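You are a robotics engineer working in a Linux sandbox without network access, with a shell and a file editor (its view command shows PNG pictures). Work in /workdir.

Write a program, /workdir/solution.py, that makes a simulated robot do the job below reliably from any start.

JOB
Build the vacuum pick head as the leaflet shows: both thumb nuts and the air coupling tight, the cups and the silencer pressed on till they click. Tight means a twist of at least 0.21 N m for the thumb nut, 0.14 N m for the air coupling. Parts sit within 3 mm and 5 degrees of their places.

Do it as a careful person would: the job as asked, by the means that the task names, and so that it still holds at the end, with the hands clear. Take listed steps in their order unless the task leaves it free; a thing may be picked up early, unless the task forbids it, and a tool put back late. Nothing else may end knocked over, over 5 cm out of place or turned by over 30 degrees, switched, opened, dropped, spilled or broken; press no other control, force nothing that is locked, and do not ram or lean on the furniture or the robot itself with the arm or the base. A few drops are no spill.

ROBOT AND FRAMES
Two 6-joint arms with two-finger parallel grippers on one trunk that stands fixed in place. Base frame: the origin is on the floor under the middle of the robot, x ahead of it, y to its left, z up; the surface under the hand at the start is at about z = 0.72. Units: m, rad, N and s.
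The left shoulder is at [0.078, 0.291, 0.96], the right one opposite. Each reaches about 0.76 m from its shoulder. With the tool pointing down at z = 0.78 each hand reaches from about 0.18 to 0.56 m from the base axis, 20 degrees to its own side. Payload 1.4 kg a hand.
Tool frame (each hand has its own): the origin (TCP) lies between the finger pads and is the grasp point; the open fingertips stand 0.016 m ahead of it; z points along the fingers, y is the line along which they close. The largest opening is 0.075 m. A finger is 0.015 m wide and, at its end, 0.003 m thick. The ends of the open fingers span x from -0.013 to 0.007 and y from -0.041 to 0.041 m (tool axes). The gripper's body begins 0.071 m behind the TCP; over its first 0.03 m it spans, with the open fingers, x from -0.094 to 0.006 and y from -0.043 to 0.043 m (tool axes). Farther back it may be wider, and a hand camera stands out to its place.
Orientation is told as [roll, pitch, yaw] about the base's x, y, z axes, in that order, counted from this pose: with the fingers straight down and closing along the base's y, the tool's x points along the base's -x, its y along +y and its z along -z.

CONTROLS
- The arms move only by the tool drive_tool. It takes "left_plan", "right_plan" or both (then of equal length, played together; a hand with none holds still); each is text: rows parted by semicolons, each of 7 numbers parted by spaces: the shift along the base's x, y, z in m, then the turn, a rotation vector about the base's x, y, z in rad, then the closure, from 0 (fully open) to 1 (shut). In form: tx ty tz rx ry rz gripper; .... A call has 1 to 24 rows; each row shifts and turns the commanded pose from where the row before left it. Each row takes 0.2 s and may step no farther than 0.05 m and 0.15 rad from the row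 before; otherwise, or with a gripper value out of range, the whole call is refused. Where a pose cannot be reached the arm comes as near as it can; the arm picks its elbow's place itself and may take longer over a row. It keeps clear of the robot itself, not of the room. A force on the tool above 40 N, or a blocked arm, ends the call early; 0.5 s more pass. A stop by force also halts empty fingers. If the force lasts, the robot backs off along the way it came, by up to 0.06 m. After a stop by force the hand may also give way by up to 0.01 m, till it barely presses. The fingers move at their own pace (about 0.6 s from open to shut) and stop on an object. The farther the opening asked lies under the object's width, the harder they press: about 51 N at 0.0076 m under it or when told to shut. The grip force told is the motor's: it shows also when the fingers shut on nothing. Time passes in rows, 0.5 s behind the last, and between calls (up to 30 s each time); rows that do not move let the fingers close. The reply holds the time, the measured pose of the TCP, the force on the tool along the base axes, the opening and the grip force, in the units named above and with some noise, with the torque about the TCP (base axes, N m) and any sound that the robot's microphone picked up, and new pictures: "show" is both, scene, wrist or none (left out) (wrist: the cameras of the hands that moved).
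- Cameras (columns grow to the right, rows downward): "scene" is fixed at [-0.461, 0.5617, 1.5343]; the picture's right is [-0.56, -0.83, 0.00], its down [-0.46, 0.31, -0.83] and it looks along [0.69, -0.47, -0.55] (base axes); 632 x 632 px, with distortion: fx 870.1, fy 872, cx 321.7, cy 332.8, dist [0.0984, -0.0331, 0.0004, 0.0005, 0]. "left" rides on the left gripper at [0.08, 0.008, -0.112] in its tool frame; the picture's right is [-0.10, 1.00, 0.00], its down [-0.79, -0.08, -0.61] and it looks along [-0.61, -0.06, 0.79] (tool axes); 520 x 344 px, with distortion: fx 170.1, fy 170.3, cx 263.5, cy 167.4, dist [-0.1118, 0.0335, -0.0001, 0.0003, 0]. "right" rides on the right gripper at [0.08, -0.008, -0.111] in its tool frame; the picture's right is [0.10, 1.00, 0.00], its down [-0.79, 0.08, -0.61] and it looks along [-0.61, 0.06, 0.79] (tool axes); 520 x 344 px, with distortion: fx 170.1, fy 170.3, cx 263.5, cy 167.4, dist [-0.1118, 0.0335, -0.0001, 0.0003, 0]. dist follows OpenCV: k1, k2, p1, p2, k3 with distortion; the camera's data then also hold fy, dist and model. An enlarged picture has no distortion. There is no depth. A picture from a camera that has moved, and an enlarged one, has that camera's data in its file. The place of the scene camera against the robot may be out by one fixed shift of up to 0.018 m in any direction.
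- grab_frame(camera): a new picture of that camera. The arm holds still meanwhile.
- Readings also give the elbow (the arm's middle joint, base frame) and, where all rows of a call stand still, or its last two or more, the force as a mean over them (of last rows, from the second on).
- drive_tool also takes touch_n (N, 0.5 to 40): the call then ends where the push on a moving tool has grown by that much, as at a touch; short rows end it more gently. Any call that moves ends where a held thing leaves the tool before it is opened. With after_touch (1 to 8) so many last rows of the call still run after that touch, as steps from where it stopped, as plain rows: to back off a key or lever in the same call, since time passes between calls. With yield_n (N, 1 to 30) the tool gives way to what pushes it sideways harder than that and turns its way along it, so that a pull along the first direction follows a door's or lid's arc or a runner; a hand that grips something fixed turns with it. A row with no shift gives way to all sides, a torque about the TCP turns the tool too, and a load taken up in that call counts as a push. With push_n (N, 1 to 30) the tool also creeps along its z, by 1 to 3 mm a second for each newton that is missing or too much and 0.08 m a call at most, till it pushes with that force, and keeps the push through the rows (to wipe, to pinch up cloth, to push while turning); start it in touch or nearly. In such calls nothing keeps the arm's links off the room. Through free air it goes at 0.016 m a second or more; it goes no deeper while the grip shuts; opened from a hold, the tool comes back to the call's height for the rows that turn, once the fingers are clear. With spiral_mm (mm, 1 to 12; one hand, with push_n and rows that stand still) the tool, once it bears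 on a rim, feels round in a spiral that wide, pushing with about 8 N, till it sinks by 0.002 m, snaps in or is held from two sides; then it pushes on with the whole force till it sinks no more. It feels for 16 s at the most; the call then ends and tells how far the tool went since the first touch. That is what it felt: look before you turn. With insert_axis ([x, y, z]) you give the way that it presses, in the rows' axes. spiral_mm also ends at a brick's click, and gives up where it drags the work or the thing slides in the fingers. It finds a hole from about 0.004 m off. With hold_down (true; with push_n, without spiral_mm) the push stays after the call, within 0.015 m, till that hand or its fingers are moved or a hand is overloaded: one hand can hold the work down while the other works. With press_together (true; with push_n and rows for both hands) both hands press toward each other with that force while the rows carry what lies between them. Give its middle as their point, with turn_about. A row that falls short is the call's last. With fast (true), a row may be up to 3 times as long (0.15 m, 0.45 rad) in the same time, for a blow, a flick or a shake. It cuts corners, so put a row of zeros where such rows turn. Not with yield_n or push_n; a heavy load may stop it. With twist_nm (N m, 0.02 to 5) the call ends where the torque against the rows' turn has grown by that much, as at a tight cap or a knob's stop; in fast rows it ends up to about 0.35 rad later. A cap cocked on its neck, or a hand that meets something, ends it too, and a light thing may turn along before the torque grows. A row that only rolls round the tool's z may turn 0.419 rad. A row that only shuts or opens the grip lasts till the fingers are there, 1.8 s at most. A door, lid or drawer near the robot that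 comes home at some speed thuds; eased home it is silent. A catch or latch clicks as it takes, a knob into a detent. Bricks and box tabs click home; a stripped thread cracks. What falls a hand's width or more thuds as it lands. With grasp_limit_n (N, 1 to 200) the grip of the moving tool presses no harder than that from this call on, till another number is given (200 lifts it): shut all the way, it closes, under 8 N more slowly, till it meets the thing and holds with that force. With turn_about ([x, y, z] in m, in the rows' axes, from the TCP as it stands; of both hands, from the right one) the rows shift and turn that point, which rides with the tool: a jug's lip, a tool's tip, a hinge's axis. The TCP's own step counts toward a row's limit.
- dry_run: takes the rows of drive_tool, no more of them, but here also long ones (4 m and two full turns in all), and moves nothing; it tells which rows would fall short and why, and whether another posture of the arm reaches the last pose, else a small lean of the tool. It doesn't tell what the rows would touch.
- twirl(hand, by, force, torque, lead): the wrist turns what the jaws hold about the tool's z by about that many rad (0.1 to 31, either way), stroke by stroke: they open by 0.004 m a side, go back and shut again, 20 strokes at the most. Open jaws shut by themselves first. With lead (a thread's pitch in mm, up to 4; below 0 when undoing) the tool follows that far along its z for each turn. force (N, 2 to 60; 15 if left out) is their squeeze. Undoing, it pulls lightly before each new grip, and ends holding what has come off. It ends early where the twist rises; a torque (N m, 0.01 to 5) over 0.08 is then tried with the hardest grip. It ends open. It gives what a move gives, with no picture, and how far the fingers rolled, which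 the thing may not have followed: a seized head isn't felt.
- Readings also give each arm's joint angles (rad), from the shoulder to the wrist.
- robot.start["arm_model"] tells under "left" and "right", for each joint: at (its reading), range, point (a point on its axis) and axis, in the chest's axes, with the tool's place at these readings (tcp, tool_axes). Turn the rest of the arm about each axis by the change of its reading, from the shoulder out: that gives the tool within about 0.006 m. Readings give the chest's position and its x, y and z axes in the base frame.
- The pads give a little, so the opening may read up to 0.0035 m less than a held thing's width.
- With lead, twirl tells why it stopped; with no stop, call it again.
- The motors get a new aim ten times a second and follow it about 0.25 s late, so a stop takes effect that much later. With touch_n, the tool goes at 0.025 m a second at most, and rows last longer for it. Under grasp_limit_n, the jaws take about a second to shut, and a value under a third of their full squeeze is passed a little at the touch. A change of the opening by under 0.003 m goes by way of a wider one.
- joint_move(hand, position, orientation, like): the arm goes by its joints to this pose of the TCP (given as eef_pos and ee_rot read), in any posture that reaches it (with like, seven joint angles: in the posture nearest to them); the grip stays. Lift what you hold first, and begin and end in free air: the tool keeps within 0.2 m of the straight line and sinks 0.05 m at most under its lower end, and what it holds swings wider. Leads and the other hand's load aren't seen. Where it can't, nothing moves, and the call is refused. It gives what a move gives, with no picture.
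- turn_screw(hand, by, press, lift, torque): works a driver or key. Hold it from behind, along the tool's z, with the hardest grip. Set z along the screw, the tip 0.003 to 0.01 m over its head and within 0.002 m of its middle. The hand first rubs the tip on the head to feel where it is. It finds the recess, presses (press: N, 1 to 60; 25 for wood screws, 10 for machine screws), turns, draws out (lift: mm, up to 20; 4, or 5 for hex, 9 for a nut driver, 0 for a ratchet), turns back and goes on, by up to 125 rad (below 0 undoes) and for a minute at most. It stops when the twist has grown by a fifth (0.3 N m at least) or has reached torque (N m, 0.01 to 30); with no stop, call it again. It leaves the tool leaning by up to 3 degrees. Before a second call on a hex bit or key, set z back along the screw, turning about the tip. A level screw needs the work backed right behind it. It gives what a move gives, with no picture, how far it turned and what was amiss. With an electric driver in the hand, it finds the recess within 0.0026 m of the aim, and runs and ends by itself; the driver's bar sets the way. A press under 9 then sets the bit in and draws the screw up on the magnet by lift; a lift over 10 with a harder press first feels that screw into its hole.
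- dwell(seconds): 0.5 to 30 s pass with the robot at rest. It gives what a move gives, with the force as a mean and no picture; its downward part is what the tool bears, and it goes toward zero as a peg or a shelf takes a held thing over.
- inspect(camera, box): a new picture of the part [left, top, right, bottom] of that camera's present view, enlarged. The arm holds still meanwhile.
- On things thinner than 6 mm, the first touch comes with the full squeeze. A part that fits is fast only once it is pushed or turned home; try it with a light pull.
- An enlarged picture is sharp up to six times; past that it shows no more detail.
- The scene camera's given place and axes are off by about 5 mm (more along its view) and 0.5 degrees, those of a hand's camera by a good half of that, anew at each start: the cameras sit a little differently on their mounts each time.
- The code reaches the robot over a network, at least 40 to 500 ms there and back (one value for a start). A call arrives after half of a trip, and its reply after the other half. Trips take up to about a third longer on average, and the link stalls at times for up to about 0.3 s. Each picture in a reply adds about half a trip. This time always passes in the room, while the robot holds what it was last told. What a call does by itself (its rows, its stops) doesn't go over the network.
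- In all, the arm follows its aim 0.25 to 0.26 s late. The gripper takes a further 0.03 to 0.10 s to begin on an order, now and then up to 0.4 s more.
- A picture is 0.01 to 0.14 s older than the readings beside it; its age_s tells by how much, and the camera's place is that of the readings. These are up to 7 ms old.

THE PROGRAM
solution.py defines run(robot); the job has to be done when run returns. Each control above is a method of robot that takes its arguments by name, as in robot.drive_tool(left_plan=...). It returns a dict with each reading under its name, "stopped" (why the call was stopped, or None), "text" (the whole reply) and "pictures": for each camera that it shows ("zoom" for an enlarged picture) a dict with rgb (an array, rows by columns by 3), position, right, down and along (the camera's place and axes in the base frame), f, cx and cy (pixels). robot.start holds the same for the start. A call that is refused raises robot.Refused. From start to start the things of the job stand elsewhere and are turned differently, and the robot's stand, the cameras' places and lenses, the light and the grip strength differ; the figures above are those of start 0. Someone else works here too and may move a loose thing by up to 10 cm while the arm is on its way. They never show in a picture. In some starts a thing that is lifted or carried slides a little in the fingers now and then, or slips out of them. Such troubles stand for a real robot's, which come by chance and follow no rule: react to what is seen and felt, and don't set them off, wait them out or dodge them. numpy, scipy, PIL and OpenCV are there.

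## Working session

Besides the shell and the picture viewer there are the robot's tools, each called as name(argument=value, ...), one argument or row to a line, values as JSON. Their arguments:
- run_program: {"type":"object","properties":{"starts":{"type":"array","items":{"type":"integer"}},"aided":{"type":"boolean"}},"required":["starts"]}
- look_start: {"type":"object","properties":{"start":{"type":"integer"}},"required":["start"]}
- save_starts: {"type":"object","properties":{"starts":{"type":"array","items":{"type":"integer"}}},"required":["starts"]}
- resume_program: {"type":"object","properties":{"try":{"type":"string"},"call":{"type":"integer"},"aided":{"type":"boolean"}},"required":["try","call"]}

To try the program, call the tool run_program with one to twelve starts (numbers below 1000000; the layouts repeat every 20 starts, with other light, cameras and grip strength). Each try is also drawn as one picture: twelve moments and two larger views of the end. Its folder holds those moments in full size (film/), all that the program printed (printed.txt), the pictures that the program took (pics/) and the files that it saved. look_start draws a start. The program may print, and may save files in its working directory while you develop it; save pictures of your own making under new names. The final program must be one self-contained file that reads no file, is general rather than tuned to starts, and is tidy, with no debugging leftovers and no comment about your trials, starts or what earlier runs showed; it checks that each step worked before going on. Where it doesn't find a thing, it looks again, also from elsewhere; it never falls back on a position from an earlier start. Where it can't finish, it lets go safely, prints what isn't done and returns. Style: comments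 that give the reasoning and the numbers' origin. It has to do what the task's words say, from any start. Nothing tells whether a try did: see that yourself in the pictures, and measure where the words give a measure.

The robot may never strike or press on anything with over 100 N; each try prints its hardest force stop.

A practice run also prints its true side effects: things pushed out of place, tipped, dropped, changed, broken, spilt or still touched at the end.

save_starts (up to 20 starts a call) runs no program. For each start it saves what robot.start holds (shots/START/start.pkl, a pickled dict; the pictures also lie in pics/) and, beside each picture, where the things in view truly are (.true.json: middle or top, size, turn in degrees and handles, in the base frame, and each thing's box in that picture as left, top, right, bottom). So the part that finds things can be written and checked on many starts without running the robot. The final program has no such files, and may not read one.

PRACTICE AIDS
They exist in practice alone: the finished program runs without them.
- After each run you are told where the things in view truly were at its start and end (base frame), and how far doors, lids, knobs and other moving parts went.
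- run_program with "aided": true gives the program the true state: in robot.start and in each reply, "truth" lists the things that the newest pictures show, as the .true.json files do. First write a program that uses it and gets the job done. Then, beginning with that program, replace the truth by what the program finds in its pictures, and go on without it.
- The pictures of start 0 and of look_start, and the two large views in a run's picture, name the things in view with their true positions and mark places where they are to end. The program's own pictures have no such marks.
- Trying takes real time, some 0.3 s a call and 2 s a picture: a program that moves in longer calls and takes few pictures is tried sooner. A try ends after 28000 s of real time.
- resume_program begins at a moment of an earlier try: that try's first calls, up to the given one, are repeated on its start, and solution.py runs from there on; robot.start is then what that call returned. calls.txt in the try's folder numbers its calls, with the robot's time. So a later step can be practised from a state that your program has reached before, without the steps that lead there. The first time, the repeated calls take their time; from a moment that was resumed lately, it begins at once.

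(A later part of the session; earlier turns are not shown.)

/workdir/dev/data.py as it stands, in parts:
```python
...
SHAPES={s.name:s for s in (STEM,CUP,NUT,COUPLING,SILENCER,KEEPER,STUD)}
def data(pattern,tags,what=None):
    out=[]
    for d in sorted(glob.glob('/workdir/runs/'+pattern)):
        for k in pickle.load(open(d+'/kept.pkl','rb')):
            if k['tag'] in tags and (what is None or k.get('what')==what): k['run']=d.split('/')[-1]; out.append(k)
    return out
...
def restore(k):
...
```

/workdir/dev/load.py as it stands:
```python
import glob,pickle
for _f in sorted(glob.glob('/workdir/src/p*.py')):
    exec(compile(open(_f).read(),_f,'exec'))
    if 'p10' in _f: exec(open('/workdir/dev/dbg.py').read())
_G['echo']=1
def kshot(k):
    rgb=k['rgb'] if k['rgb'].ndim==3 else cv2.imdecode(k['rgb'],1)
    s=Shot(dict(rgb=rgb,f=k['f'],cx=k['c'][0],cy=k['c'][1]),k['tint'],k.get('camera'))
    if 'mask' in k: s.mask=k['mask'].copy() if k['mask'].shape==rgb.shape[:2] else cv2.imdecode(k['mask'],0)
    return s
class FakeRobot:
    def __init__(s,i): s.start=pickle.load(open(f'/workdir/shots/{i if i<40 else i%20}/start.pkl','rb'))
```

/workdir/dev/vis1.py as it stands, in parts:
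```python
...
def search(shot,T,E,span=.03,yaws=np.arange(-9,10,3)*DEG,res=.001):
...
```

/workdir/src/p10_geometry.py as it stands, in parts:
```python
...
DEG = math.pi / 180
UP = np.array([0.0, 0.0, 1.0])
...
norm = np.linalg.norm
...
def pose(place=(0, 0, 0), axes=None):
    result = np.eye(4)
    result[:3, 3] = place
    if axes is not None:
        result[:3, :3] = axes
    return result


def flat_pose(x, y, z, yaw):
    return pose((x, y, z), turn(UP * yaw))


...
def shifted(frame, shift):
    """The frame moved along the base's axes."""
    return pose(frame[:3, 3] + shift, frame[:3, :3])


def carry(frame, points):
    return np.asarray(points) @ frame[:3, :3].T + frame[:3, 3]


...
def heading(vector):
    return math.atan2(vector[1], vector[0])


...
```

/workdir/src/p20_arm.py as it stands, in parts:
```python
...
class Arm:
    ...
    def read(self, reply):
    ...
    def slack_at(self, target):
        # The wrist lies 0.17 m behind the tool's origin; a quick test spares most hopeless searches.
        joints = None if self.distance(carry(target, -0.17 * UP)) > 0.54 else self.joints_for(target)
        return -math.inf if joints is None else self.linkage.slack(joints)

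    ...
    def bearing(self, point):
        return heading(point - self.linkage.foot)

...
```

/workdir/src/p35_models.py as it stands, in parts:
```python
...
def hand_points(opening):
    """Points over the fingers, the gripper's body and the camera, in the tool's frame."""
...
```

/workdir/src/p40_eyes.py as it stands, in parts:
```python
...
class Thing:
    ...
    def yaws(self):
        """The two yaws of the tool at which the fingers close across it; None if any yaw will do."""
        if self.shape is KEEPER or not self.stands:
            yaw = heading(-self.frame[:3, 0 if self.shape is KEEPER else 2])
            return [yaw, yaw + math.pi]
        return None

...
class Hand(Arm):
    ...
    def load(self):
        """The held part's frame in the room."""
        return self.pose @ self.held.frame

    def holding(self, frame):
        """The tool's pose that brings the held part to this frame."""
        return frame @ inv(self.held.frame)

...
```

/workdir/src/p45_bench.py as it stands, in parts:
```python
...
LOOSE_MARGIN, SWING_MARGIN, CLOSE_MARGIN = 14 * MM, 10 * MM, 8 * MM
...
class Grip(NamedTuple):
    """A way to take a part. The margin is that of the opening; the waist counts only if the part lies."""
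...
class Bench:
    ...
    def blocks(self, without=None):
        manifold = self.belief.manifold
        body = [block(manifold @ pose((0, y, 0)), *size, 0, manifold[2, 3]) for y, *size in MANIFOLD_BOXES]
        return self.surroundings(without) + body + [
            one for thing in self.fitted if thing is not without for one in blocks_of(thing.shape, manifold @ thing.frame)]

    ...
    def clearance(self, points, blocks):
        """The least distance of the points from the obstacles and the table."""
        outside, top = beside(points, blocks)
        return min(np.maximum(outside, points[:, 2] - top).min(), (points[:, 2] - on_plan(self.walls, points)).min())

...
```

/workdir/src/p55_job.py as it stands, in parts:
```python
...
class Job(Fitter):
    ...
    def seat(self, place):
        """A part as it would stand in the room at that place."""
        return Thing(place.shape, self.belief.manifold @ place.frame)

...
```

```bash
cd /workdir && cat > /tmp/t.py <<'E'
exec(open('/workdir/dev/data.py').read())
D=data('034_start39',('state',)); print([k['why'] for k in D])
J=restore(D[2]); h=J.hand; print(h.side,h.held and h.held.frame.round(4))
place=J.steps[1][0]; seat=J.seat(place)
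print('load heading',heading(h.load[:3,0])/DEG, np.array(seat.yaws())/DEG)
for yaw in seat.yaws():
    t=h.holding(flat_pose(*seat.frame[:3,3],yaw))
    print(yaw/DEG,t[:3,3],(heading(-t[:3,0])-h.bearing(t[:3,3]))/DEG,J.bench.clearance(carry(t,hand_points(.038)),J.bench.blocks())*1e3,h.slack_at(t),h.slack_at(shifted(t,UP*.045)))
    t=Grip(0,CLOSE_MARGIN).pose(seat,yaw)
    print('   plan',t[:3,3],(heading(-t[:3,0])-h.bearing(t[:3,3]))/DEG,J.bench.clearance(carry(t,hand_points(.038)),J.bench.blocks())*1e3,h.slack_at(t),h.slack_at(shifted(t,UP*.045)))
E
python3 /tmp/t.py
```

```text
['survey', 'no grip suits the keeper at +0 mm along the manifold', 'survey', 'there is no place to set the keeper down', 'there is no place to set the keeper down', 'there is no place to set the keeper down', 'there is no place to set the keeper down', 'there is no place to set the keeper down']
left NoneTraceback (most recent call last):
  File "/tmp/t.py", line 5, in <module>
    print('load heading',heading(h.load[:3,0])/DEG, np.array(seat.yaws())/DEG)
                                 ^^^^^^
  File "/workdir/src/p40_eyes.py", line 79, in load
    return self.pose @ self.held.frame
                       ^^^^^^^^^^^^^^^
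AttributeError: 'NoneType' object has no attribute 'frame'
```

```bash
cd /workdir && sed -i 's/D\[2\]/D[3]/' /tmp/t.py && python3 /tmp/t.py; grep -n "plan the keeper" -A4 runs/034_start{26,33,23,34,30,22,24,25}/trace.txt | grep -v "part\|grip" | cut -c1-170
```

```text
['survey', 'no grip suits the keeper at +0 mm along the manifold', 'survey', 'there is no place to set the keeper down', 'there is no place to set the keeper down', 'there is no place to set the keeper down', 'there is no place to set the keeper down', 'there is no place to set the keeper down']
left [[-0.99  0.01  0.14 -0.  ]
 [ 0.    1.   -0.   -0.  ]
 [-0.14 -0.   -0.99  0.02]
 [ 0.    0.    0.    1.  ]]
load heading -4.804971326512143 [ 88.54 268.54]
88.5377949907045 [0.54 0.06 0.77] 114.93138515943393 3.7861496317753707 0.14489974091493085 0.14489972645671645
   plan [0.54 0.06 0.77] 115.43855443964704 5.000000000000004 0.09652537876784217 0.04390075970865007
268.53779499070447 [0.54 0.06 0.77] -64.86137352937082 3.7861496317753707 -inf -inf
   plan [0.54 0.06 0.77] -64.75465724670275 5.000000000000004 -inf -inf
runs/034_start26/trace.txt:105:[371 478s] plan the keeper at +0 mm along the manifold right 1.47 [ 0.406 -0.046  0.74 ] 90.00 0.00 (0.014, 0.004)
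runs/034_start26/trace.txt-108-[385 497s] load 195/0.99 keeper [ 0.29  -0.245 -0.372 -0.3   -0.045 -0.02 ] 
runs/034_start26/trace.txt-109-[388 501s] load 197/1.00 keeper [-0.042  0.002 -0.074 -0.079  0.018  0.006] 
--
runs/034_start33/trace.txt:84:[253 322s] plan the keeper at +0 mm along the manifold left 1.26 [0.296 0.    0.74 ] -86.00 0.00 (0.014, 0.004)
runs/034_start33/trace.txt-87-[264 335s] load 198/0.99 keeper [ 0.598 -0.07  -0.04   0.551  0.169 -0.058] 
runs/034_start33/trace.txt-88-[267 339s] load 201/1.00 keeper [-0.099 -0.04   0.027  0.041 -0.062 -0.023] 
--
runs/034_start23/trace.txt:82:[248 336s] plan the keeper at +0 mm along the manifold left 1.38 [0.322 0.068 0.74 ] -92.00 0.00 (0.014, 0.004)
runs/034_start23/trace.txt-85-[259 351s] load 192/0.98 keeper [ 0.8  0.1 -0.1  1.  -0.3 -0. ] 
runs/034_start23/trace.txt-86-[262 355s] load 196/1.00 keeper [-0.043 -0.064  0.006  0.188 -0.058 -0.021] 
--
runs/034_start34/trace.txt:85:[279 329s] plan the keeper at +0 mm along the manifold right 1.43 [0.362 0.016 0.74 ] 86.00 0.00 (0.014, 0.004)
runs/034_start34/trace.txt-88-[293 349s] load 194/0.97 keeper [ 0.5   -0.347 -0.083 -0.807 -0.054  0.027] 
runs/034_start34/trace.txt-89-[296 353s] load 195/0.98 keeper [-0.195  0.104 -0.049 -0.186 -0.005  0.026] 
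--
runs/034_start30/trace.txt:91:[298 373s] plan the keeper at +0 mm along the manifold right 2.39 [ 0.366 -0.028  0.74 ] 94.00 32.00 (0.014, 0.004)
runs/034_start30/trace.txt-94-[310 391s] load 286/0.95 keeper [ 0.196 -0.402  0.066 -0.05  -0.08  -0.06 ] 
runs/034_start30/trace.txt-95-[313 395s] load 281/0.94 keeper [ 0.208  0.014 -0.078 -0.077 -0.033 -0.025] 
--
runs/034_start22/trace.txt:82:[248 336s] plan the keeper at +0 mm along the manifold left 1.16 [0.24  0.058 0.74 ] -90.00 0.00 (0.014, 0.004)
runs/034_start22/trace.txt-85-[260 351s] load 187/0.95 keeper [ 0.108 -0.051 -0.17   0.672 -0.311 -0.155] 
runs/034_start22/trace.txt-86-[263 356s] load 195/0.98 keeper [-0.07   0.004 -0.143  0.242 -0.169  0.047] 
--
runs/034_start24/trace.txt:82:[254 346s] plan the keeper at +0 mm along the manifold right 1.40 [ 0.328 -0.058  0.74 ] 88.00 0.00 (0.014, 0.004)
runs/034_start24/trace.txt-85-[267 366s] load 189/0.94 keeper [-0.351 -0.333 -0.423 -0.871 -0.024 -0.037] 
runs/034_start24/trace.txt-86-[270 370s] load 192/0.96 keeper [-0.074  0.055 -0.026 -0.144 -0.022  0.015] 
--
runs/034_start25/trace.txt:82:[255 338s] plan the keeper at +0 mm along the manifold right 1.17 [0.262 0.032 0.74 ] 90.00 0.00 (0.014, 0.004)
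runs/034_start25/trace.txt-85-[267 358s] load 191/0.98 keeper [ 0.355 -0.219  0.158 -0.178 -0.073 -0.07 ] 
runs/034_start25/trace.txt-86-[270 363s] load 192/1.00 keeper [-0.065 -0.009 -0.037 -0.065 -0.017 -0.005] 
```

```bash
cd /workdir && grep " load " runs/034_start24/trace.txt | cut -c1-120; grep -n "TROUBLE\|stock\|lying\|set down\|plan the stem" runs/034_start26/trace.txt | cut -c1-250
```

```text
[98 145s] load 82/0.60 stem [ -0.7  -0.3 -15.4  -0.3   1.7  -0. ] PIC
[101 151s] load 137/0.93 stem [ 2.7 -0.1 -1.5 -0.  -1.9 -0. ] 
[126 183s] load 96/0.95 stem [-0.1 -0.2 -0.6 -0.2  1.4  0. ] 
[129 188s] load 65/0.66 stem [ 0.101 -0.134 -0.082 -0.189 -0.03   0.   ] PIC
[153 219s] load 76/0.78 stem [-0.8  0.1 -0.1  0.1  1.  -0. ] 
[156 224s] load 70/0.73 stem [ 0.234 -0.11  -0.042 -0.126 -0.13  -0.   ] PIC
[180 254s] load 75/0.80 stem [-0.2 -0.2 -0.4 -0.2  1.1  0. ] 
[183 259s] load 72/0.77 stem [ 0.167 -0.15  -0.051 -0.147 -0.045  0.   ] 
[207 289s] load 69/0.91 stem [-0.164 -0.145 -0.31  -0.257  0.583  0.   ] 
[210 293s] load 64/0.83 stem [ 0.149 -0.015 -0.064  0.002 -0.071 -0.   ] 
[235 324s] load 59/0.91 stem [-0.191  0.033 -0.233 -0.04   0.278  0.   ] 
[238 328s] load 59/0.91 stem [ 0.069 -0.146 -0.081 -0.154  0.088 -0.   ] 
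[267 366s] load 189/0.94 keeper [-0.351 -0.333 -0.423 -0.871 -0.024 -0.037] 
[270 370s] load 192/0.96 keeper [-0.074  0.055 -0.026 -0.144 -0.022  0.015] 
[298 405s] load 84/0.97 nut [ 0.232 -0.17   0.126 -0.452  0.646 -0.   ] 
[301 411s] load 72/0.84 nut [-0.062  0.061  0.004  0.151 -0.17   0.   ] 
[408 707s] load 87/0.99 nut [-0.3 -0.1 -0.3 -0.4  1.   0. ] 
[411 711s] load 74/0.85 nut [ 0.062 -0.055  0.016 -0.134 -0.103 -0.   ] 
[518 1010s] load 78/0.83 cup [ 0.026 -0.069 -0.676 -0.055  0.165 -0.   ] 
[521 1016s] load 94/1.00 cup [ 0.207 -0.054 -0.351 -0.062  0.045  0.   ] 
[547 1047s] load 79/0.85 cup [ 0.2 -1.1 -0.2 -2.5 -0.4 -0. ] 
[550 1052s] load 91/0.98 cup [ 0.193  0.072 -0.38  -0.083 -0.09   0.   ] 
[575 1082s] load 74/0.81 cup [ 0.4  0.9 -0.4  2.4  0.2  0. ] 
[578 1088s] load 74/0.80 cup [ 0.271  0.016 -0.289  0.198 -0.138 -0.   ] 
[602 1118s] load 81/0.86 cup [ 0.27  -0.427 -0.461 -0.858  0.224  0.   ] 
[605 1123s] load 90/0.97 cup [ 0.16  -0.092 -0.167 -0.394 -0.02  -0.   ] 
[629 1151s] load 93/0.97 cup [ 0.6 -1.4 -0.5 -3.5  0.2  0. ] 
[632 1155s] load 88/0.91 cup [ 0.39  -0.001 -0.333 -0.145 -0.207  0.   ] 
[656 1183s] load 89/0.96 cup [ 0.4 -0.9 -0.4 -2.4 -0.1  0. ] 
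[659 1188s] load 75/0.80 cup [ 0.175 -0.037 -0.213 -0.001 -0.13  -0.   ] 
[684 1221s] load 94/0.91 coupling [ 1.1  0.2  0.1  0.8 -0.  -0. ] 
15:[93 125s] lying 98/0.85 stem 0.78 [ -51.3  -15.1    1.3  -17.7   19.3 -176.2] PIC
16:[93 125s] lying 94/0.71 stem 0.78 [ -51.3  -15.1    1.3  -17.7   19.3 -176.2] PIC
17:[93 125s] stock stem:6 keeper:1 nut:2 cup:6 coupling:1 silencer:1 least 0.55 lying [('stem', array([0.45, 0.19, 0.74]), array([ 0.94,  0.31, -0.13]))]
18:[93 125s] plan the stem at -80 mm along the manifold left 1.72 [0.356 0.242 0.768] -11.28 32.00 (0.014, np.float64(0.036000000000000004))
30:[126 170s] plan the stem at -48 mm along the manifold left 1.75 [0.34  0.194 0.768] -21.10 32.00 (0.014, np.float64(0.036000000000000004))
41:[153 202s] plan the stem at -16 mm along the manifold left 1.54 [0.402 0.228 0.768] -12.02 24.00 (0.014, np.float64(0.036000000000000004))
52:[181 234s] plan the stem at +16 mm along the manifold left 1.64 [0.45  0.212 0.768] -12.84 24.00 (0.014, np.float64(0.036000000000000004))
63:[214 269s] plan the stem at +48 mm along the manifold left 1.36 [0.436 0.164 0.768] -20.03 16.00 (0.014, np.float64(0.036000000000000004))
74:[244 300s] TROUBLE no stem is found within reach
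79:[298 381s] lying 111/0.74 stem 0.74 [ -52.7  -14.5    2.   -16.4   14.1 -176.3] PIC
80:[298 381s] lying 97/0.74 stem 0.74 [ -52.7  -14.5    2.   -16.4   14.1 -176.3] PIC
81:[298 381s] stock stem:1 keeper:1 nut:2 cup:6 coupling:1 silencer:1 least 0.64 lying [('stem', array([0.45, 0.19, 0.74]), array([ 0.94,  0.31, -0.13]))]
82:[298 381s] plan the stem at +80 mm along the manifold left 33.54 [0.446 0.193 0.738] 18.17 0.00 (0.008, np.float64(0.009000000000000001))
87:[316 410s] set down [-0.695  0.719 -0.523  0.164  0.252  0.144]
88:[319 413s] plan the stem at +80 mm along the manifold left 19.80 [0.338 0.327 0.729] -75.75 46.00 (0.014, np.float64(0.036000000000000004))
93:[339 443s] set down [ 1.3  1.3  1.3 -0.1  0.4 -0.1]
94:[342 446s] plan the stem at +80 mm along the manifold left 1.09 [0.341 0.321 0.756] 4.37 0.00 (0.014, np.float64(0.036000000000000004))
```

```bash
cd /workdir && python3 - <<'E'
import glob,re
for d in sorted(glob.glob('runs/0[23]*_start*')):
    try: T=open(d+'/trace.txt').read().split('\n')
    except: continue
    n=0; ev=[]
    for l in T:
        m=re.search(r' load \d+/([\d.]+) (\w+) \[(.*?)\]',l)
        if m:
            n+=1; v=[float(x) for x in m.group(3).split()]
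            if max(map(abs,v[:3]))>3.5 or max(map(abs,v[3:]))>7: ev.append(l[:90])
        if 'left the tool' in l or 'slipped' in l or 'thud' in l: ev.append(l[:100])
    if n>8 or ev: print(d[5:],n,*['\n     '+e for e in ev])
E
```

```text
028_start0 22
028_start5 22
029_start0 35
029_start5 35 
     [450 771s] REPLY right stopped in row 3 (right hand): the held thing left the tool; the commanded po 
     [450 771s] TROUBLE the right hand was stopped: stopped in row 3 (right hand): the held thing left th
031_start21 41 
     [484 804s] REPLY right stopped in row 11 (right hand): the held thing left the tool; the commanded p 
     [484 804s] TROUBLE the right hand was stopped: stopped in row 11 (right hand): the held thing left t
031_start23 16 
     [352 551s] REPLY left stopped in row 11 (left hand): the held thing left the tool; the commanded pos 
     [352 551s] TROUBLE the left hand was stopped: stopped in row 11 (left hand): the held thing left the 
     [372 580s] REPLY left stopped in row 10 (left hand): the held thing left the tool; the commanded pos 
     [372 580s] TROUBLE the left hand was stopped: stopped in row 10 (left hand): the held thing left the 
     [391 608s] REPLY left stopped in row 11 (left hand): the held thing left the tool; the commanded pos 
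     [391 608s] TROUBLE the left hand was stopped: stopped in row 11 (left hand): the held thing left the 
     [410 635s] REPLY left stopped in row 8 (left hand): the held thing left the tool; the commanded pose 
     [410 635s] TROUBLE the left hand was stopped: stopped in row 8 (left hand): the held thing left the  
     [429 663s] REPLY left stopped in row 10 (left hand): the held thing left the tool; the commanded pos 
     [429 663s] TROUBLE the left hand was stopped: stopped in row 10 (left hand): the held thing left the 
     [448 691s] REPLY left stopped in row 10 (left hand): the held thing left the tool; the commanded pos 
     [448 691s] TROUBLE the left hand was stopped: stopped in row 10 (left hand): the held thing left the
031_start26 10
031_start27 37
031_start29 34
031_start30 38
031_start31 36
031_start32 40
031_start33 29 
     [351 514s] REPLY left stopped in row 11 (left hand): the held thing left the tool; the commanded pos 
     [351 514s] TROUBLE the left hand was stopped: stopped in row 11 (left hand): the held thing left the 
     [369 539s] REPLY left stopped in row 10 (left hand): the held thing left the tool; the commanded pos 
     [369 539s] TROUBLE the left hand was stopped: stopped in row 10 (left hand): the held thing left the 
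     [388 565s] REPLY left stopped in row 10 (left hand): the held thing left the tool; the commanded pos 
     [388 565s] TROUBLE the left hand was stopped: stopped in row 10 (left hand): the held thing left the 
     [515 794s] REPLY right stopped in row 10 (right hand): the held thing left the tool; the commanded p 
     [515 794s] TROUBLE the right hand was stopped: stopped in row 10 (right hand): the held thing left t
031_start34 18 
     [446 582s] REPLY left stopped in row 9 (left hand): the held thing left the tool; the commanded pose 
     [446 582s] TROUBLE the left hand was stopped: stopped in row 9 (left hand): the held thing left the  
     [465 608s] REPLY left stopped in row 11 (left hand): the held thing left the tool; the commanded pos 
     [465 608s] TROUBLE the left hand was stopped: stopped in row 11 (left hand): the held thing left the 
     [483 634s] REPLY left stopped in row 10 (left hand): the held thing left the tool; the commanded pos 
     [483 634s] TROUBLE the left hand was stopped: stopped in row 10 (left hand): the held thing left the 
     [503 660s] REPLY left stopped in row 1 (left hand): the held thing left the tool; the commanded pose 
     [503 660s] TROUBLE the left hand was stopped: stopped in row 1 (left hand): the held thing left the  
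     [521 686s] REPLY left stopped in row 10 (left hand): the held thing left the tool; the commanded pos 
     [521 686s] TROUBLE the left hand was stopped: stopped in row 10 (left hand): the held thing left the
031_start38 35
031_start39 40 
     [1063 1536s] load 35/0.92 silencer [-4.9  0.2 14.  -0.2 11.1 -0.1] 
033_start20 10
033_start21 11
034_start22 34
034_start23 34
034_start24 31 
     [98 145s] load 82/0.60 stem [ -0.7  -0.3 -15.4  -0.3   1.7  -0. ] PIC 
     [685 1223s] REPLY left stopped in row 8 (left hand): the held thing left the tool; the commanded pos 
     [685 1223s] TROUBLE the coupling has slipped out of the left hand
034_start25 32
034_start26 38 
     [331 430s] load 62/0.91 stem [ 3.4  0.1  4.3  0.2 -6.3  0. ] 
034_start28 14 
     [336 485s] TROUBLE the keeper has slipped out of the left hand
034_start30 37
034_start33 34
034_start34 34
034_start39 27
```

```bash
cd /workdir && ls shots | tr '\n' ' '; ls shots/24 shots/24/pics; cat dev/load.py | head -40; python3 - <<'E'
import json,glob
for f in glob.glob('/workdir/shots/24/**/*scene*.true.json',recursive=True):
    t=json.load(open(f)); print(f,len(t)); print(t[:2] if isinstance(t,list) else list(t.items())[:2])
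E
```

```text
0 1 10 11 12 13 14 15 16 17 18 19 2 20 21 22 23 24 25 26 27 28 29 3 30 31 32 33 34 35 36 37 38 39 4 5 6 7 8 9 shots/24:
pics
start.pkl

shots/24/pics:
000_left.json
000_left.png
000_left.true.json
000_right.json
000_right.png
000_right.true.json
000_scene.json
000_scene.png
000_scene.true.json
import glob,pickle
for _f in sorted(glob.glob('/workdir/src/p*.py')):
    exec(compile(open(_f).read(),_f,'exec'))
    if 'p10' in _f: exec(open('/workdir/dev/dbg.py').read())
_G['echo']=1
def kshot(k):
    rgb=k['rgb'] if k['rgb'].ndim==3 else cv2.imdecode(k['rgb'],1)
    s=Shot(dict(rgb=rgb,f=k['f'],cx=k['c'][0],cy=k['c'][1]),k['tint'],k.get('camera'))
    if 'mask' in k: s.mask=k['mask'].copy() if k['mask'].shape==rgb.shape[:2] else cv2.imdecode(k['mask'],0)
    return s
class FakeRobot:
    def __init__(s,i): s.start=pickle.load(open(f'/workdir/shots/{i if i<40 else i%20}/start.pkl','rb'))
/workdir/shots/24/pics/000_scene.true.json 2
[('time_s', 0.0), ('things', [{'name': 'vacuum manifold', 'centre': [0.474, -0.081, 0.749], 'size': [0.284, 0.092, 0.058], 'yaw': -68.0, 'tilt': 0, 'foot_top_z': [0.72, 0.778], 'box': [186, 191, 302, 358]}, {'name': 'brass stem', 'centre': [0.412, 0.28, 0.759], 'size': [0.018, 0.018, 0.054], 'yaw': -122.0, 'tilt': 0, 'foot_top_z': [0.732, 0.786], 'box': [74, 455, 91, 469]}, {'name': 'brass stem', 'centre': [0.385, 0.238, 0.759], 'size': [0.018, 0.018, 0.054], 'yaw': -122.0, 'tilt': 0, 'foot_top_z': [0.732, 0.786], 'box': [112, 449, 128, 463]}, {'name': 'brass stem', 'centre': [0.454, 0.254, 0.759], 'size': [0.018, 0.018, 0.054], 'yaw': -122.0, 'tilt': 0, 'foot_top_z': [0.732, 0.786], 'box': [72, 419, 89, 433]}, {'name': 'brass stem', 'centre': [0.428, 0.211, 0.759], 'size': [0.018, 0.018, 0.054], 'yaw': -122.0, 'tilt': 0, 'foot_top_z':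 [0.732, 0.786], 'box': [111, 413, 126, 428]}, {'name': 'brass stem', 'centre': [0.497, 0.227, 0.759], 'size': [0.018, 0.018, 0.054], 'yaw': -122.0, 'tilt': 0, 'foot_top_z': [0.732, 0.786], 'box': [72, 384, 88, 399]}, {'name': 'brass stem', 'centre': [0.47, 0.185, 0.759], 'size': [0.018, 0.018, 0.054], 'yaw': -122.0, 'tilt': 0, 'foot_top_z': [0.732, 0.786], 'box': [108, 378, 124, 394]}, {'name': 'keeper plate', 'centre': [0.334, -0.059, 0.74], 'size': [0.282, 0.03, 0.008], 'yaw': -93.0, 'tilt': 0, 'foot_top_z': [0.736, 0.744], 'box': [226, 290, 387, 418]}, {'name': 'suction cup', 'centre': [0.324, -0.287, 0.744], 'size': [0.02, 0.02, 0.024], 'yaw': -98.0, 'tilt': 0, 'foot_top_z': [0.732, 0.756], 'box': [417, 255, 431, 272]}, {'name': 'suction cup', 'centre': [0.317, -0.336, 0.744], 'size': [0.02, 0.02, 0.024], 'yaw': -98.0, 'tilt': 0, 'foot_top_z': [0.732, 0.756], 'box': [443, 239, 457, 256]}, {'name': 'suction cup', 'centre': [0.373, -0.294, 0.744], 'size': [0.02, 0.02, 0.024], 'yaw': -98.0, 'tilt': 0, 'foot_top_z': [0.732, 0.756], 'box': [398, 231, 412, 248]}, {'name': 'suction cup', 'centre': [0.367, -0.343, 0.744], 'size': [0.02, 0.02, 0.024], 'yaw': -98.0, 'tilt': 0, 'foot_top_z': [0.732, 0.756], 'box': [424, 215, 438, 233]}, {'name': 'suction cup', 'centre': [0.423, -0.3, 0.744], 'size': [0.02, 0.02, 0.024], 'yaw': -98.0, 'tilt': 0, 'foot_top_z': [0.732, 0.756], 'box': [380, 208, 393, 225]}, {'name': 'suction cup', 'centre': [0.416, -0.35, 0.744], 'size': [0.02, 0.02, 0.024], 'yaw': -98.0, 'tilt': 0, 'foot_top_z': [0.732, 0.756], 'box': [406, 193, 419, 210]}, {'name': 'thumb nut', 'centre': [0.472, -0.307, 0.739], 'size': [0.028, 0.028, 0.015], 'yaw': -98.0, 'tilt': 0, 'foot_top_z': [0.732, 0.747], 'box': [360, 186, 377, 204]}, {'name': 'thumb nut', 'centre': [0.466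, -0.357, 0.739], 'size': [0.028, 0.028, 0.015], 'yaw': -98.0, 'tilt': 0, 'foot_top_z': [0.732, 0.747], 'box': [385, 171, 400, 189]}])]
```

```bash
cd /workdir && cat > /tmp/t.py <<'E'
exec(open('/workdir/dev/data.py').read())
import json
for d in sorted(glob.glob('/workdir/runs/03[14]_start*')):
    r=d.split('/')[-1]; s=int(r.split('start')[1])
    K=[k for k in pickle.load(open(d+'/kept.pkl','rb')) if k['tag']=='state']
    if not K: print(r,'no state'); continue
    k=K[0]
    T=json.load(open(f'/workdir/shots/{s}/pics/000_scene.true.json'))['things']
    out=[]
    for t in T:
        if 'manifold' in t['name']:
            m=flat_pose(k['mean'][30],k['mean'][31],0,k['mean'][32]); c=carry(m,[0,-.026,0]); e=norm(c[:2]-t['centre'][:2])
        else:
            c=[carry(l[1],UP*SHAPES[l[0]].length/2) for l in k['loose'] if l[0] in t['name']]
            e=min([norm(x[:2]-t['centre'][:2]) for x in c]+[9])
        out.append(e*1e3)
    print(r,len(T),np.round(out).astype(int))
E
python3 /tmp/t.py
```

```text
031_start21 no state
031_start23 no state
031_start26 no state
031_start27 no state
031_start29 no state
031_start30 no state
031_start31 no state
031_start32 no state
031_start33 no state
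031_start34 no state
031_start38 no state
031_start39 no state
034_start22 16 [4 3 2 1 3 3 2 3 4 6 5 4 4 6 5 8]
034_start23 16 [10 12 11 10 10 10 12  9  5  5  7  5  6  5  7  7]
034_start24 16 [ 8 10  8  8  8 10  8  6  4  3  4  3  5  3  2  4]
034_start25 16 [6 3 4 4 4 4 4 1 5 5 6 5 5 5 7 7]
034_start26 16 [11 10 11 13 12 11 10 10 10  9 10 11 10 11 10 11]
034_start28 16 [3 4 4 4 6 5 6 1 1 1 1 2 1 1 4 3]
034_start30 16 [5 6 5 5 5 5 5 5 4 3 3 4 3 4 4 5]
034_start33 16 [7 8 6 7 8 7 8 8 8 7 6 7 8 8 6 5]
034_start34 16 [12 15 14 15 14 14 14 10 11 11 10 10  9 10  8  9]
034_start39 16 [ 9  7  7  6  9  6  7  9  9 10  9 10 11  9 12 11]
```

```bash
cd /workdir && cat src/p30*; cat dev/e23.py; cat dev/ed.py
```

```text
# ---------------------------------------------------------------- pictures and edge fitting

# Colours are divided by the table's, which takes out the light and the camera's cast. Each
# channel below is then zero on the table and high on one kind of thing.
LIGHT, METAL, BRASS, RED, BLUE = range(5)
DARK, BARE = LIGHT, 5  # with the channels' names, these number the colours that a pixel can have
CHANNELS = np.array([[1 / 3, 1 / 3, 1 / 3], [-1, 0, 1], [0, 1, -1], [1, -4 / 3, 1 / 3], [-4 / 3, 0, 1]], np.float32)


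def camera_pose(picture):
    return pose(picture["position"], squared(np.c_[picture["right"], picture["down"], picture["along"]]))


def wide_pixels(picture, points):
    """Where points of the camera's frame show in its wide view, which is distorted."""
    rays = points[:, :2] / np.maximum(points[:, 2:], 0.02)
    spot = np.minimum((rays ** 2).sum(axis=1, keepdims=True), 3)
    first, second = picture["dist"][:2]
    return rays * (1 + first * spot + second * spot ** 2) * picture["f"] + (picture["cx"], picture["cy"])


def table_tint(picture):
    """The table's colour in a wide view: the median over the bench, of all that is not dark."""
    points = np.mgrid[0.2:0.6:0.01, -0.5:0.5:0.01, TABLE:TABLE + 1].reshape(3, -1).T
    pixels = wide_pixels(picture, carry(inv(camera_pose(picture)), points)).astype(int)
    columns, rows = pixels[((pixels >= 0) & (pixels < picture["rgb"].shape[1::-1])).all(axis=1)].T
    colours = picture["rgb"][rows, columns] + 1.0
    light = colours.mean(axis=1, keepdims=True)
    bright = light[:, 0] > 0.6 * np.percentile(light, 75)
    return np.median((colours / light)[bright], axis=0) * np.median(light[bright])


class Shot:
    """An enlarged picture. Its mask marks what hides the things that are looked for."""

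    def __init__(self, picture, tint, camera):
        self.rgb, self.camera = picture["rgb"], camera
        self.focal, self.centre = picture["f"], np.array([picture["cx"], picture["cy"]])
        self.tint = tint  #DBG
        image = self.rgb.astype(np.float32) / np.float32(tint)
        self.channels = np.moveaxis(cv2.GaussianBlur(image, (0, 0), 0.7) @ CHANNELS.T, 2, 0)
        self.mask = np.zeros(self.rgb.shape[:2], np.uint8)

    def pixels(self, points):
        """Where points of the camera's frame show."""
        return points[..., :2] / np.maximum(points[..., 2:], 0.01) * self.focal + self.centre

    def cover(self, mask, points, margin=3):
        """Marks the convex hull of points of the camera's frame."""
        points = points[points[:, 2] > 0.02]
        if len(points) > 2:
            hull = cv2.convexHull(self.pixels(points).round().astype(np.int32))
            cv2.fillConvexPoly(mask, hull, 1)
            cv2.polylines(mask, [hull], True, 1, 2 * margin)

    def hide(self, points, margin=3):
        """Masks the convex hull of points of the room."""
        self.cover(self.mask, carry(inv(self.camera), points), margin)

    def sample(self, channel, pixels):
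        """A channel's values at pixels; not a number outside the picture."""
        channel = np.broadcast_to(channel, pixels.shape[:-1])
        return map_coordinates(self.channels, [channel, pixels[..., 1], pixels[..., 0]], order=1, cval=np.nan)


def edge_points(points, tangents, outward, channel, rise):
    """Rows that describe edges: rise is 1 where the channel rises outward, -1 where it falls, else 0."""
    count = len(points)
    return np.c_[points, np.broadcast_to(tangents, (count, 3)), np.broadcast_to(outward, (count, 3)),
                 np.broadcast_to(channel, count), np.broadcast_to(rise, count)]


NO_EDGES = np.zeros((0, 11))


def circle_edges(centre, radius, channel, rise, count=24):
    """A level circle, given in mm."""
    angles = np.arange(count) * 2 * math.pi / count
    outward = np.c_[np.cos(angles), np.sin(angles), np.zeros(count)]
    return edge_points((centre + radius * outward) * MM, np.cross(UP, outward), outward, channel, rise)


def line_edges(first, last, outward, channel, rise, pitch=3):
    """A straight edge, given in mm."""
    first, last = np.array(first, float), np.array(last, float)
    count = max(1, int(norm(last - first) / pitch))
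    share = (np.arange(count)[:, None] + 0.5) / count
    return edge_points((first + share * (last - first)) * MM, unit(last - first), outward, channel, rise)


def moved_edges(frame, edges):
    axes = frame[:3, :3].T
    return np.c_[carry(frame, edges[:, :3]), edges[:, 3:6] @ axes, edges[:, 6:9] @ axes, edges[:, 9:]]


def above(edges, height):
    return edges[edges[:, 2] > height]


def flattened(edges, eye):
    """The edges, moved along the lines of sight into the plane z = 0."""
    drop = lambda points: eye + (points - eye) * eye[2] / (eye[2] - points[:, 2:])
    points = drop(edges[:, :3])
    along = unit(drop(edges[:, :3] + 1e-4 * edges[:, 3:6]) - points)
    across = np.cross(along, UP)
    across *= np.sign((across * (drop(edges[:, :3] + 1e-4 * edges[:, 6:9]) - points)).sum(axis=1, keepdims=True))
    return np.c_[points, along, across, edges[:, 9:]]


def unmasked(shot, frame, edges, mask):
    """The edges that lie in the picture and are not hidden."""
    pixels = shot.pixels(carry(frame, edges[:, :3]))
    return edges[map_coordinates(mask, pixels[:, ::-1].T, order=0, cval=1) == 0]


def edge_normals(shot, frame, edges):
    """The edges' pixels, and their outward normals in the picture."""
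    seen = moved_edges(frame, edges)
    pixels = shot.pixels(seen[:, :3])
    along = unit(shot.pixels(seen[:, :3] + 1e-4 * seen[:, 3:6]) - pixels)
    normals = np.c_[along[:, 1], -along[:, 0]]
    outward = shot.pixels(seen[:, :3] + 1e-4 * seen[:, 6:9]) - pixels
    return pixels, normals * np.where((outward * normals).sum(axis=1) < 0, -1, 1)[:, None]


def nearest_steps(shot, edges, pixels, normals, reach):
    """Along each normal, the offset of the best step within reach, and whether there is one."""
    offsets = np.arange(-reach - 1.5, reach + 1.6, 0.5)
    values = shot.sample(edges[:, 9:10], pixels[:, None] + offsets[:, None] * normals[:, None])
    slopes = np.nan_to_num(values[:, 2:] - values[:, :-2])
    slopes = np.where(edges[:, 10:] == 0, np.abs(slopes), slopes * edges[:, 10:])
    before, here, after = slopes[:, :-2], slopes[:, 1:-1], slopes[:, 2:]
    offsets = offsets[2:-2]
    peaks = np.where((here >= before) & (here >= after), here, 0)
    best = np.arange(len(edges)), (peaks / (1 + (offsets / reach) ** 2)).argmax(axis=1)
    between = 0.25 * (before[best] - after[best]) / np.minimum(before[best] - 2 * here[best] + after[best], -1e-6)
    return offsets[best[1]] + np.clip(between, -0.5, 0.5), peaks[best] > 0.012  # the grain stays below that


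class Fit:
    """The pose (in the camera's frame) at which a model's edges lie on the picture's.

    model(frame) gives the edges that show at that pose. The search along the edges' normals
    narrows through the reaches (pixels), and the guess with its covariance counts as a prior.
    """

    def __init__(self, shot, guess, cov, model, reaches, start=None):
        self.frame = guess if start is None else start
        self.information, self.hits, self.share = np.zeros((6, 6)), 0, 0.0
        prior = inv(cov)
        self.guess, self.prior = guess, cov  #DBG
        for reach in reaches:
            edges = model(self.frame)
            if len(edges) < 8:
                return
            pixels, normals = edge_normals(shot, self.frame, edges)
            offsets, found = nearest_steps(shot, edges, pixels, normals, reach)
            targets = pixels + normals * offsets[:, None]
            for _ in range(3):
                points = carry(self.frame, edges[:, :3])
                pixels = shot.pixels(points)
                misses = ((targets - pixels) * normals).sum(axis=1)
                by_shift = np.c_[normals * shot.focal, -((pixels - shot.centre) * normals).sum(axis=1)]
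                by_shift = by_shift / np.maximum(points[:, 2:], 0.01) @ self.frame[:3, :3]
                jacobian = np.c_[by_shift, np.cross(edges[:, :3], by_shift)]
                weights = found / (1 + (2.5 * misses / reach) ** 2) ** 2
                information = jacobian.T @ (jacobian * weights[:, None])
                pull = jacobian.T @ (weights * misses) - prior @ step_between(guess, self.frame)
                self.frame = nudge(self.frame, np.linalg.solve(information + prior, pull))
        self.edges, self.good = edges, found & (np.abs(misses) < 1.2)
        self.information, self.hits, self.share = information, int(self.good.sum()), self.good.mean()
        self.cov = inv(information + prior)
        self.pixels = pixels  #DBG


def search_plane(shot, plane, edges, span, yaws, cell):
    """The level pose, near that of the plane, where a flat model's edges agree best with the picture.

    The picture is redrawn as seen from straight above, so that a shift is a plain correlation.
    Returns the mean agreement (up to 1) and the pose in the camera's frame.
    """
    half = int(norm(edges[:, :2], axis=1).max() / cell) + 2
    grid = np.arange(-half - int(span / cell), half + int(span / cell) + 1) * cell
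    x, y = np.meshgrid(grid, grid)
    source = shot.pixels(carry(plane, np.stack([x, y, 0 * x], axis=-1))).astype(np.float32)
    redraw = lambda image: cv2.remap(image, source, None, cv2.INTER_LINEAR)
    valid = cv2.erode(redraw(1 - shot.mask), np.ones((5, 5)))
    slopes = {}
    for channel in np.unique(edges[:, 9]).astype(int):
        above = cv2.GaussianBlur(redraw(shot.channels[channel]), (0, 0), 1.3)
        slope = np.dstack([cv2.Sobel(above, -1, 1, 0), cv2.Sobel(above, -1, 0, 1)]) / 8
        strong = 0.04 if channel == LIGHT else 0.02  # slopes beyond this count all the same
        slopes[channel] = slope * (valid / (norm(slope, axis=2) + strong))[..., None]
    best = -1, None
    for yaw in yaws:
        turned = moved_edges(flat_pose(0, 0, 0, yaw), edges)
        columns, rows = (turned[:, :2] / cell).round().astype(int).T + half
        agreement = 0
        for channel, slope in slopes.items():
            template = np.zeros((2 * half + 1, 2 * half + 1, 2), np.float32)
            np.add.at(template, (rows, columns), turned[:, 6:8] * turned[:, 10:] * (turned[:, 9:10] == channel))
            agreement += cv2.matchTemplate(slope.astype(np.float32), template, cv2.TM_CCORR)
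        _, value, _, (column, row) = cv2.minMaxLoc(agreement)
        if value / len(edges) > best[0]:
            best = value / len(edges), plane @ flat_pose(grid[column + half], grid[row + half], 0, yaw)
    return best
def _work(self):
    self.prepare()
    self.persist(self.draw_near)
    for place in (self.steps[1][0], self.steps[2][0], self.steps[2][1], self.steps[4][0], self.steps[5][0]):
        self.persist(lambda: self.fill(place), place)
    self.places = []
Job.work = _work
def sub(f,a,b,n=1):
    import glob
    f=glob.glob('/workdir/src/%s*'%f)[0] if '/' not in f else f
    s=open(f).read(); assert s.count(a)>=1,(f,a); assert n!=1 or s.count(a)==1,('many',f,a); open(f,'w').write(s.replace(a,b))
def between(f,a,b,new):
    import glob
    f=glob.glob('/workdir/src/%s*'%f)[0] if '/' not in f else f
    s=open(f).read(); i=s.index(a); j=s.index(b,i) if b else len(s); open(f,'w').write(s[:i]+new+s[j:])
```

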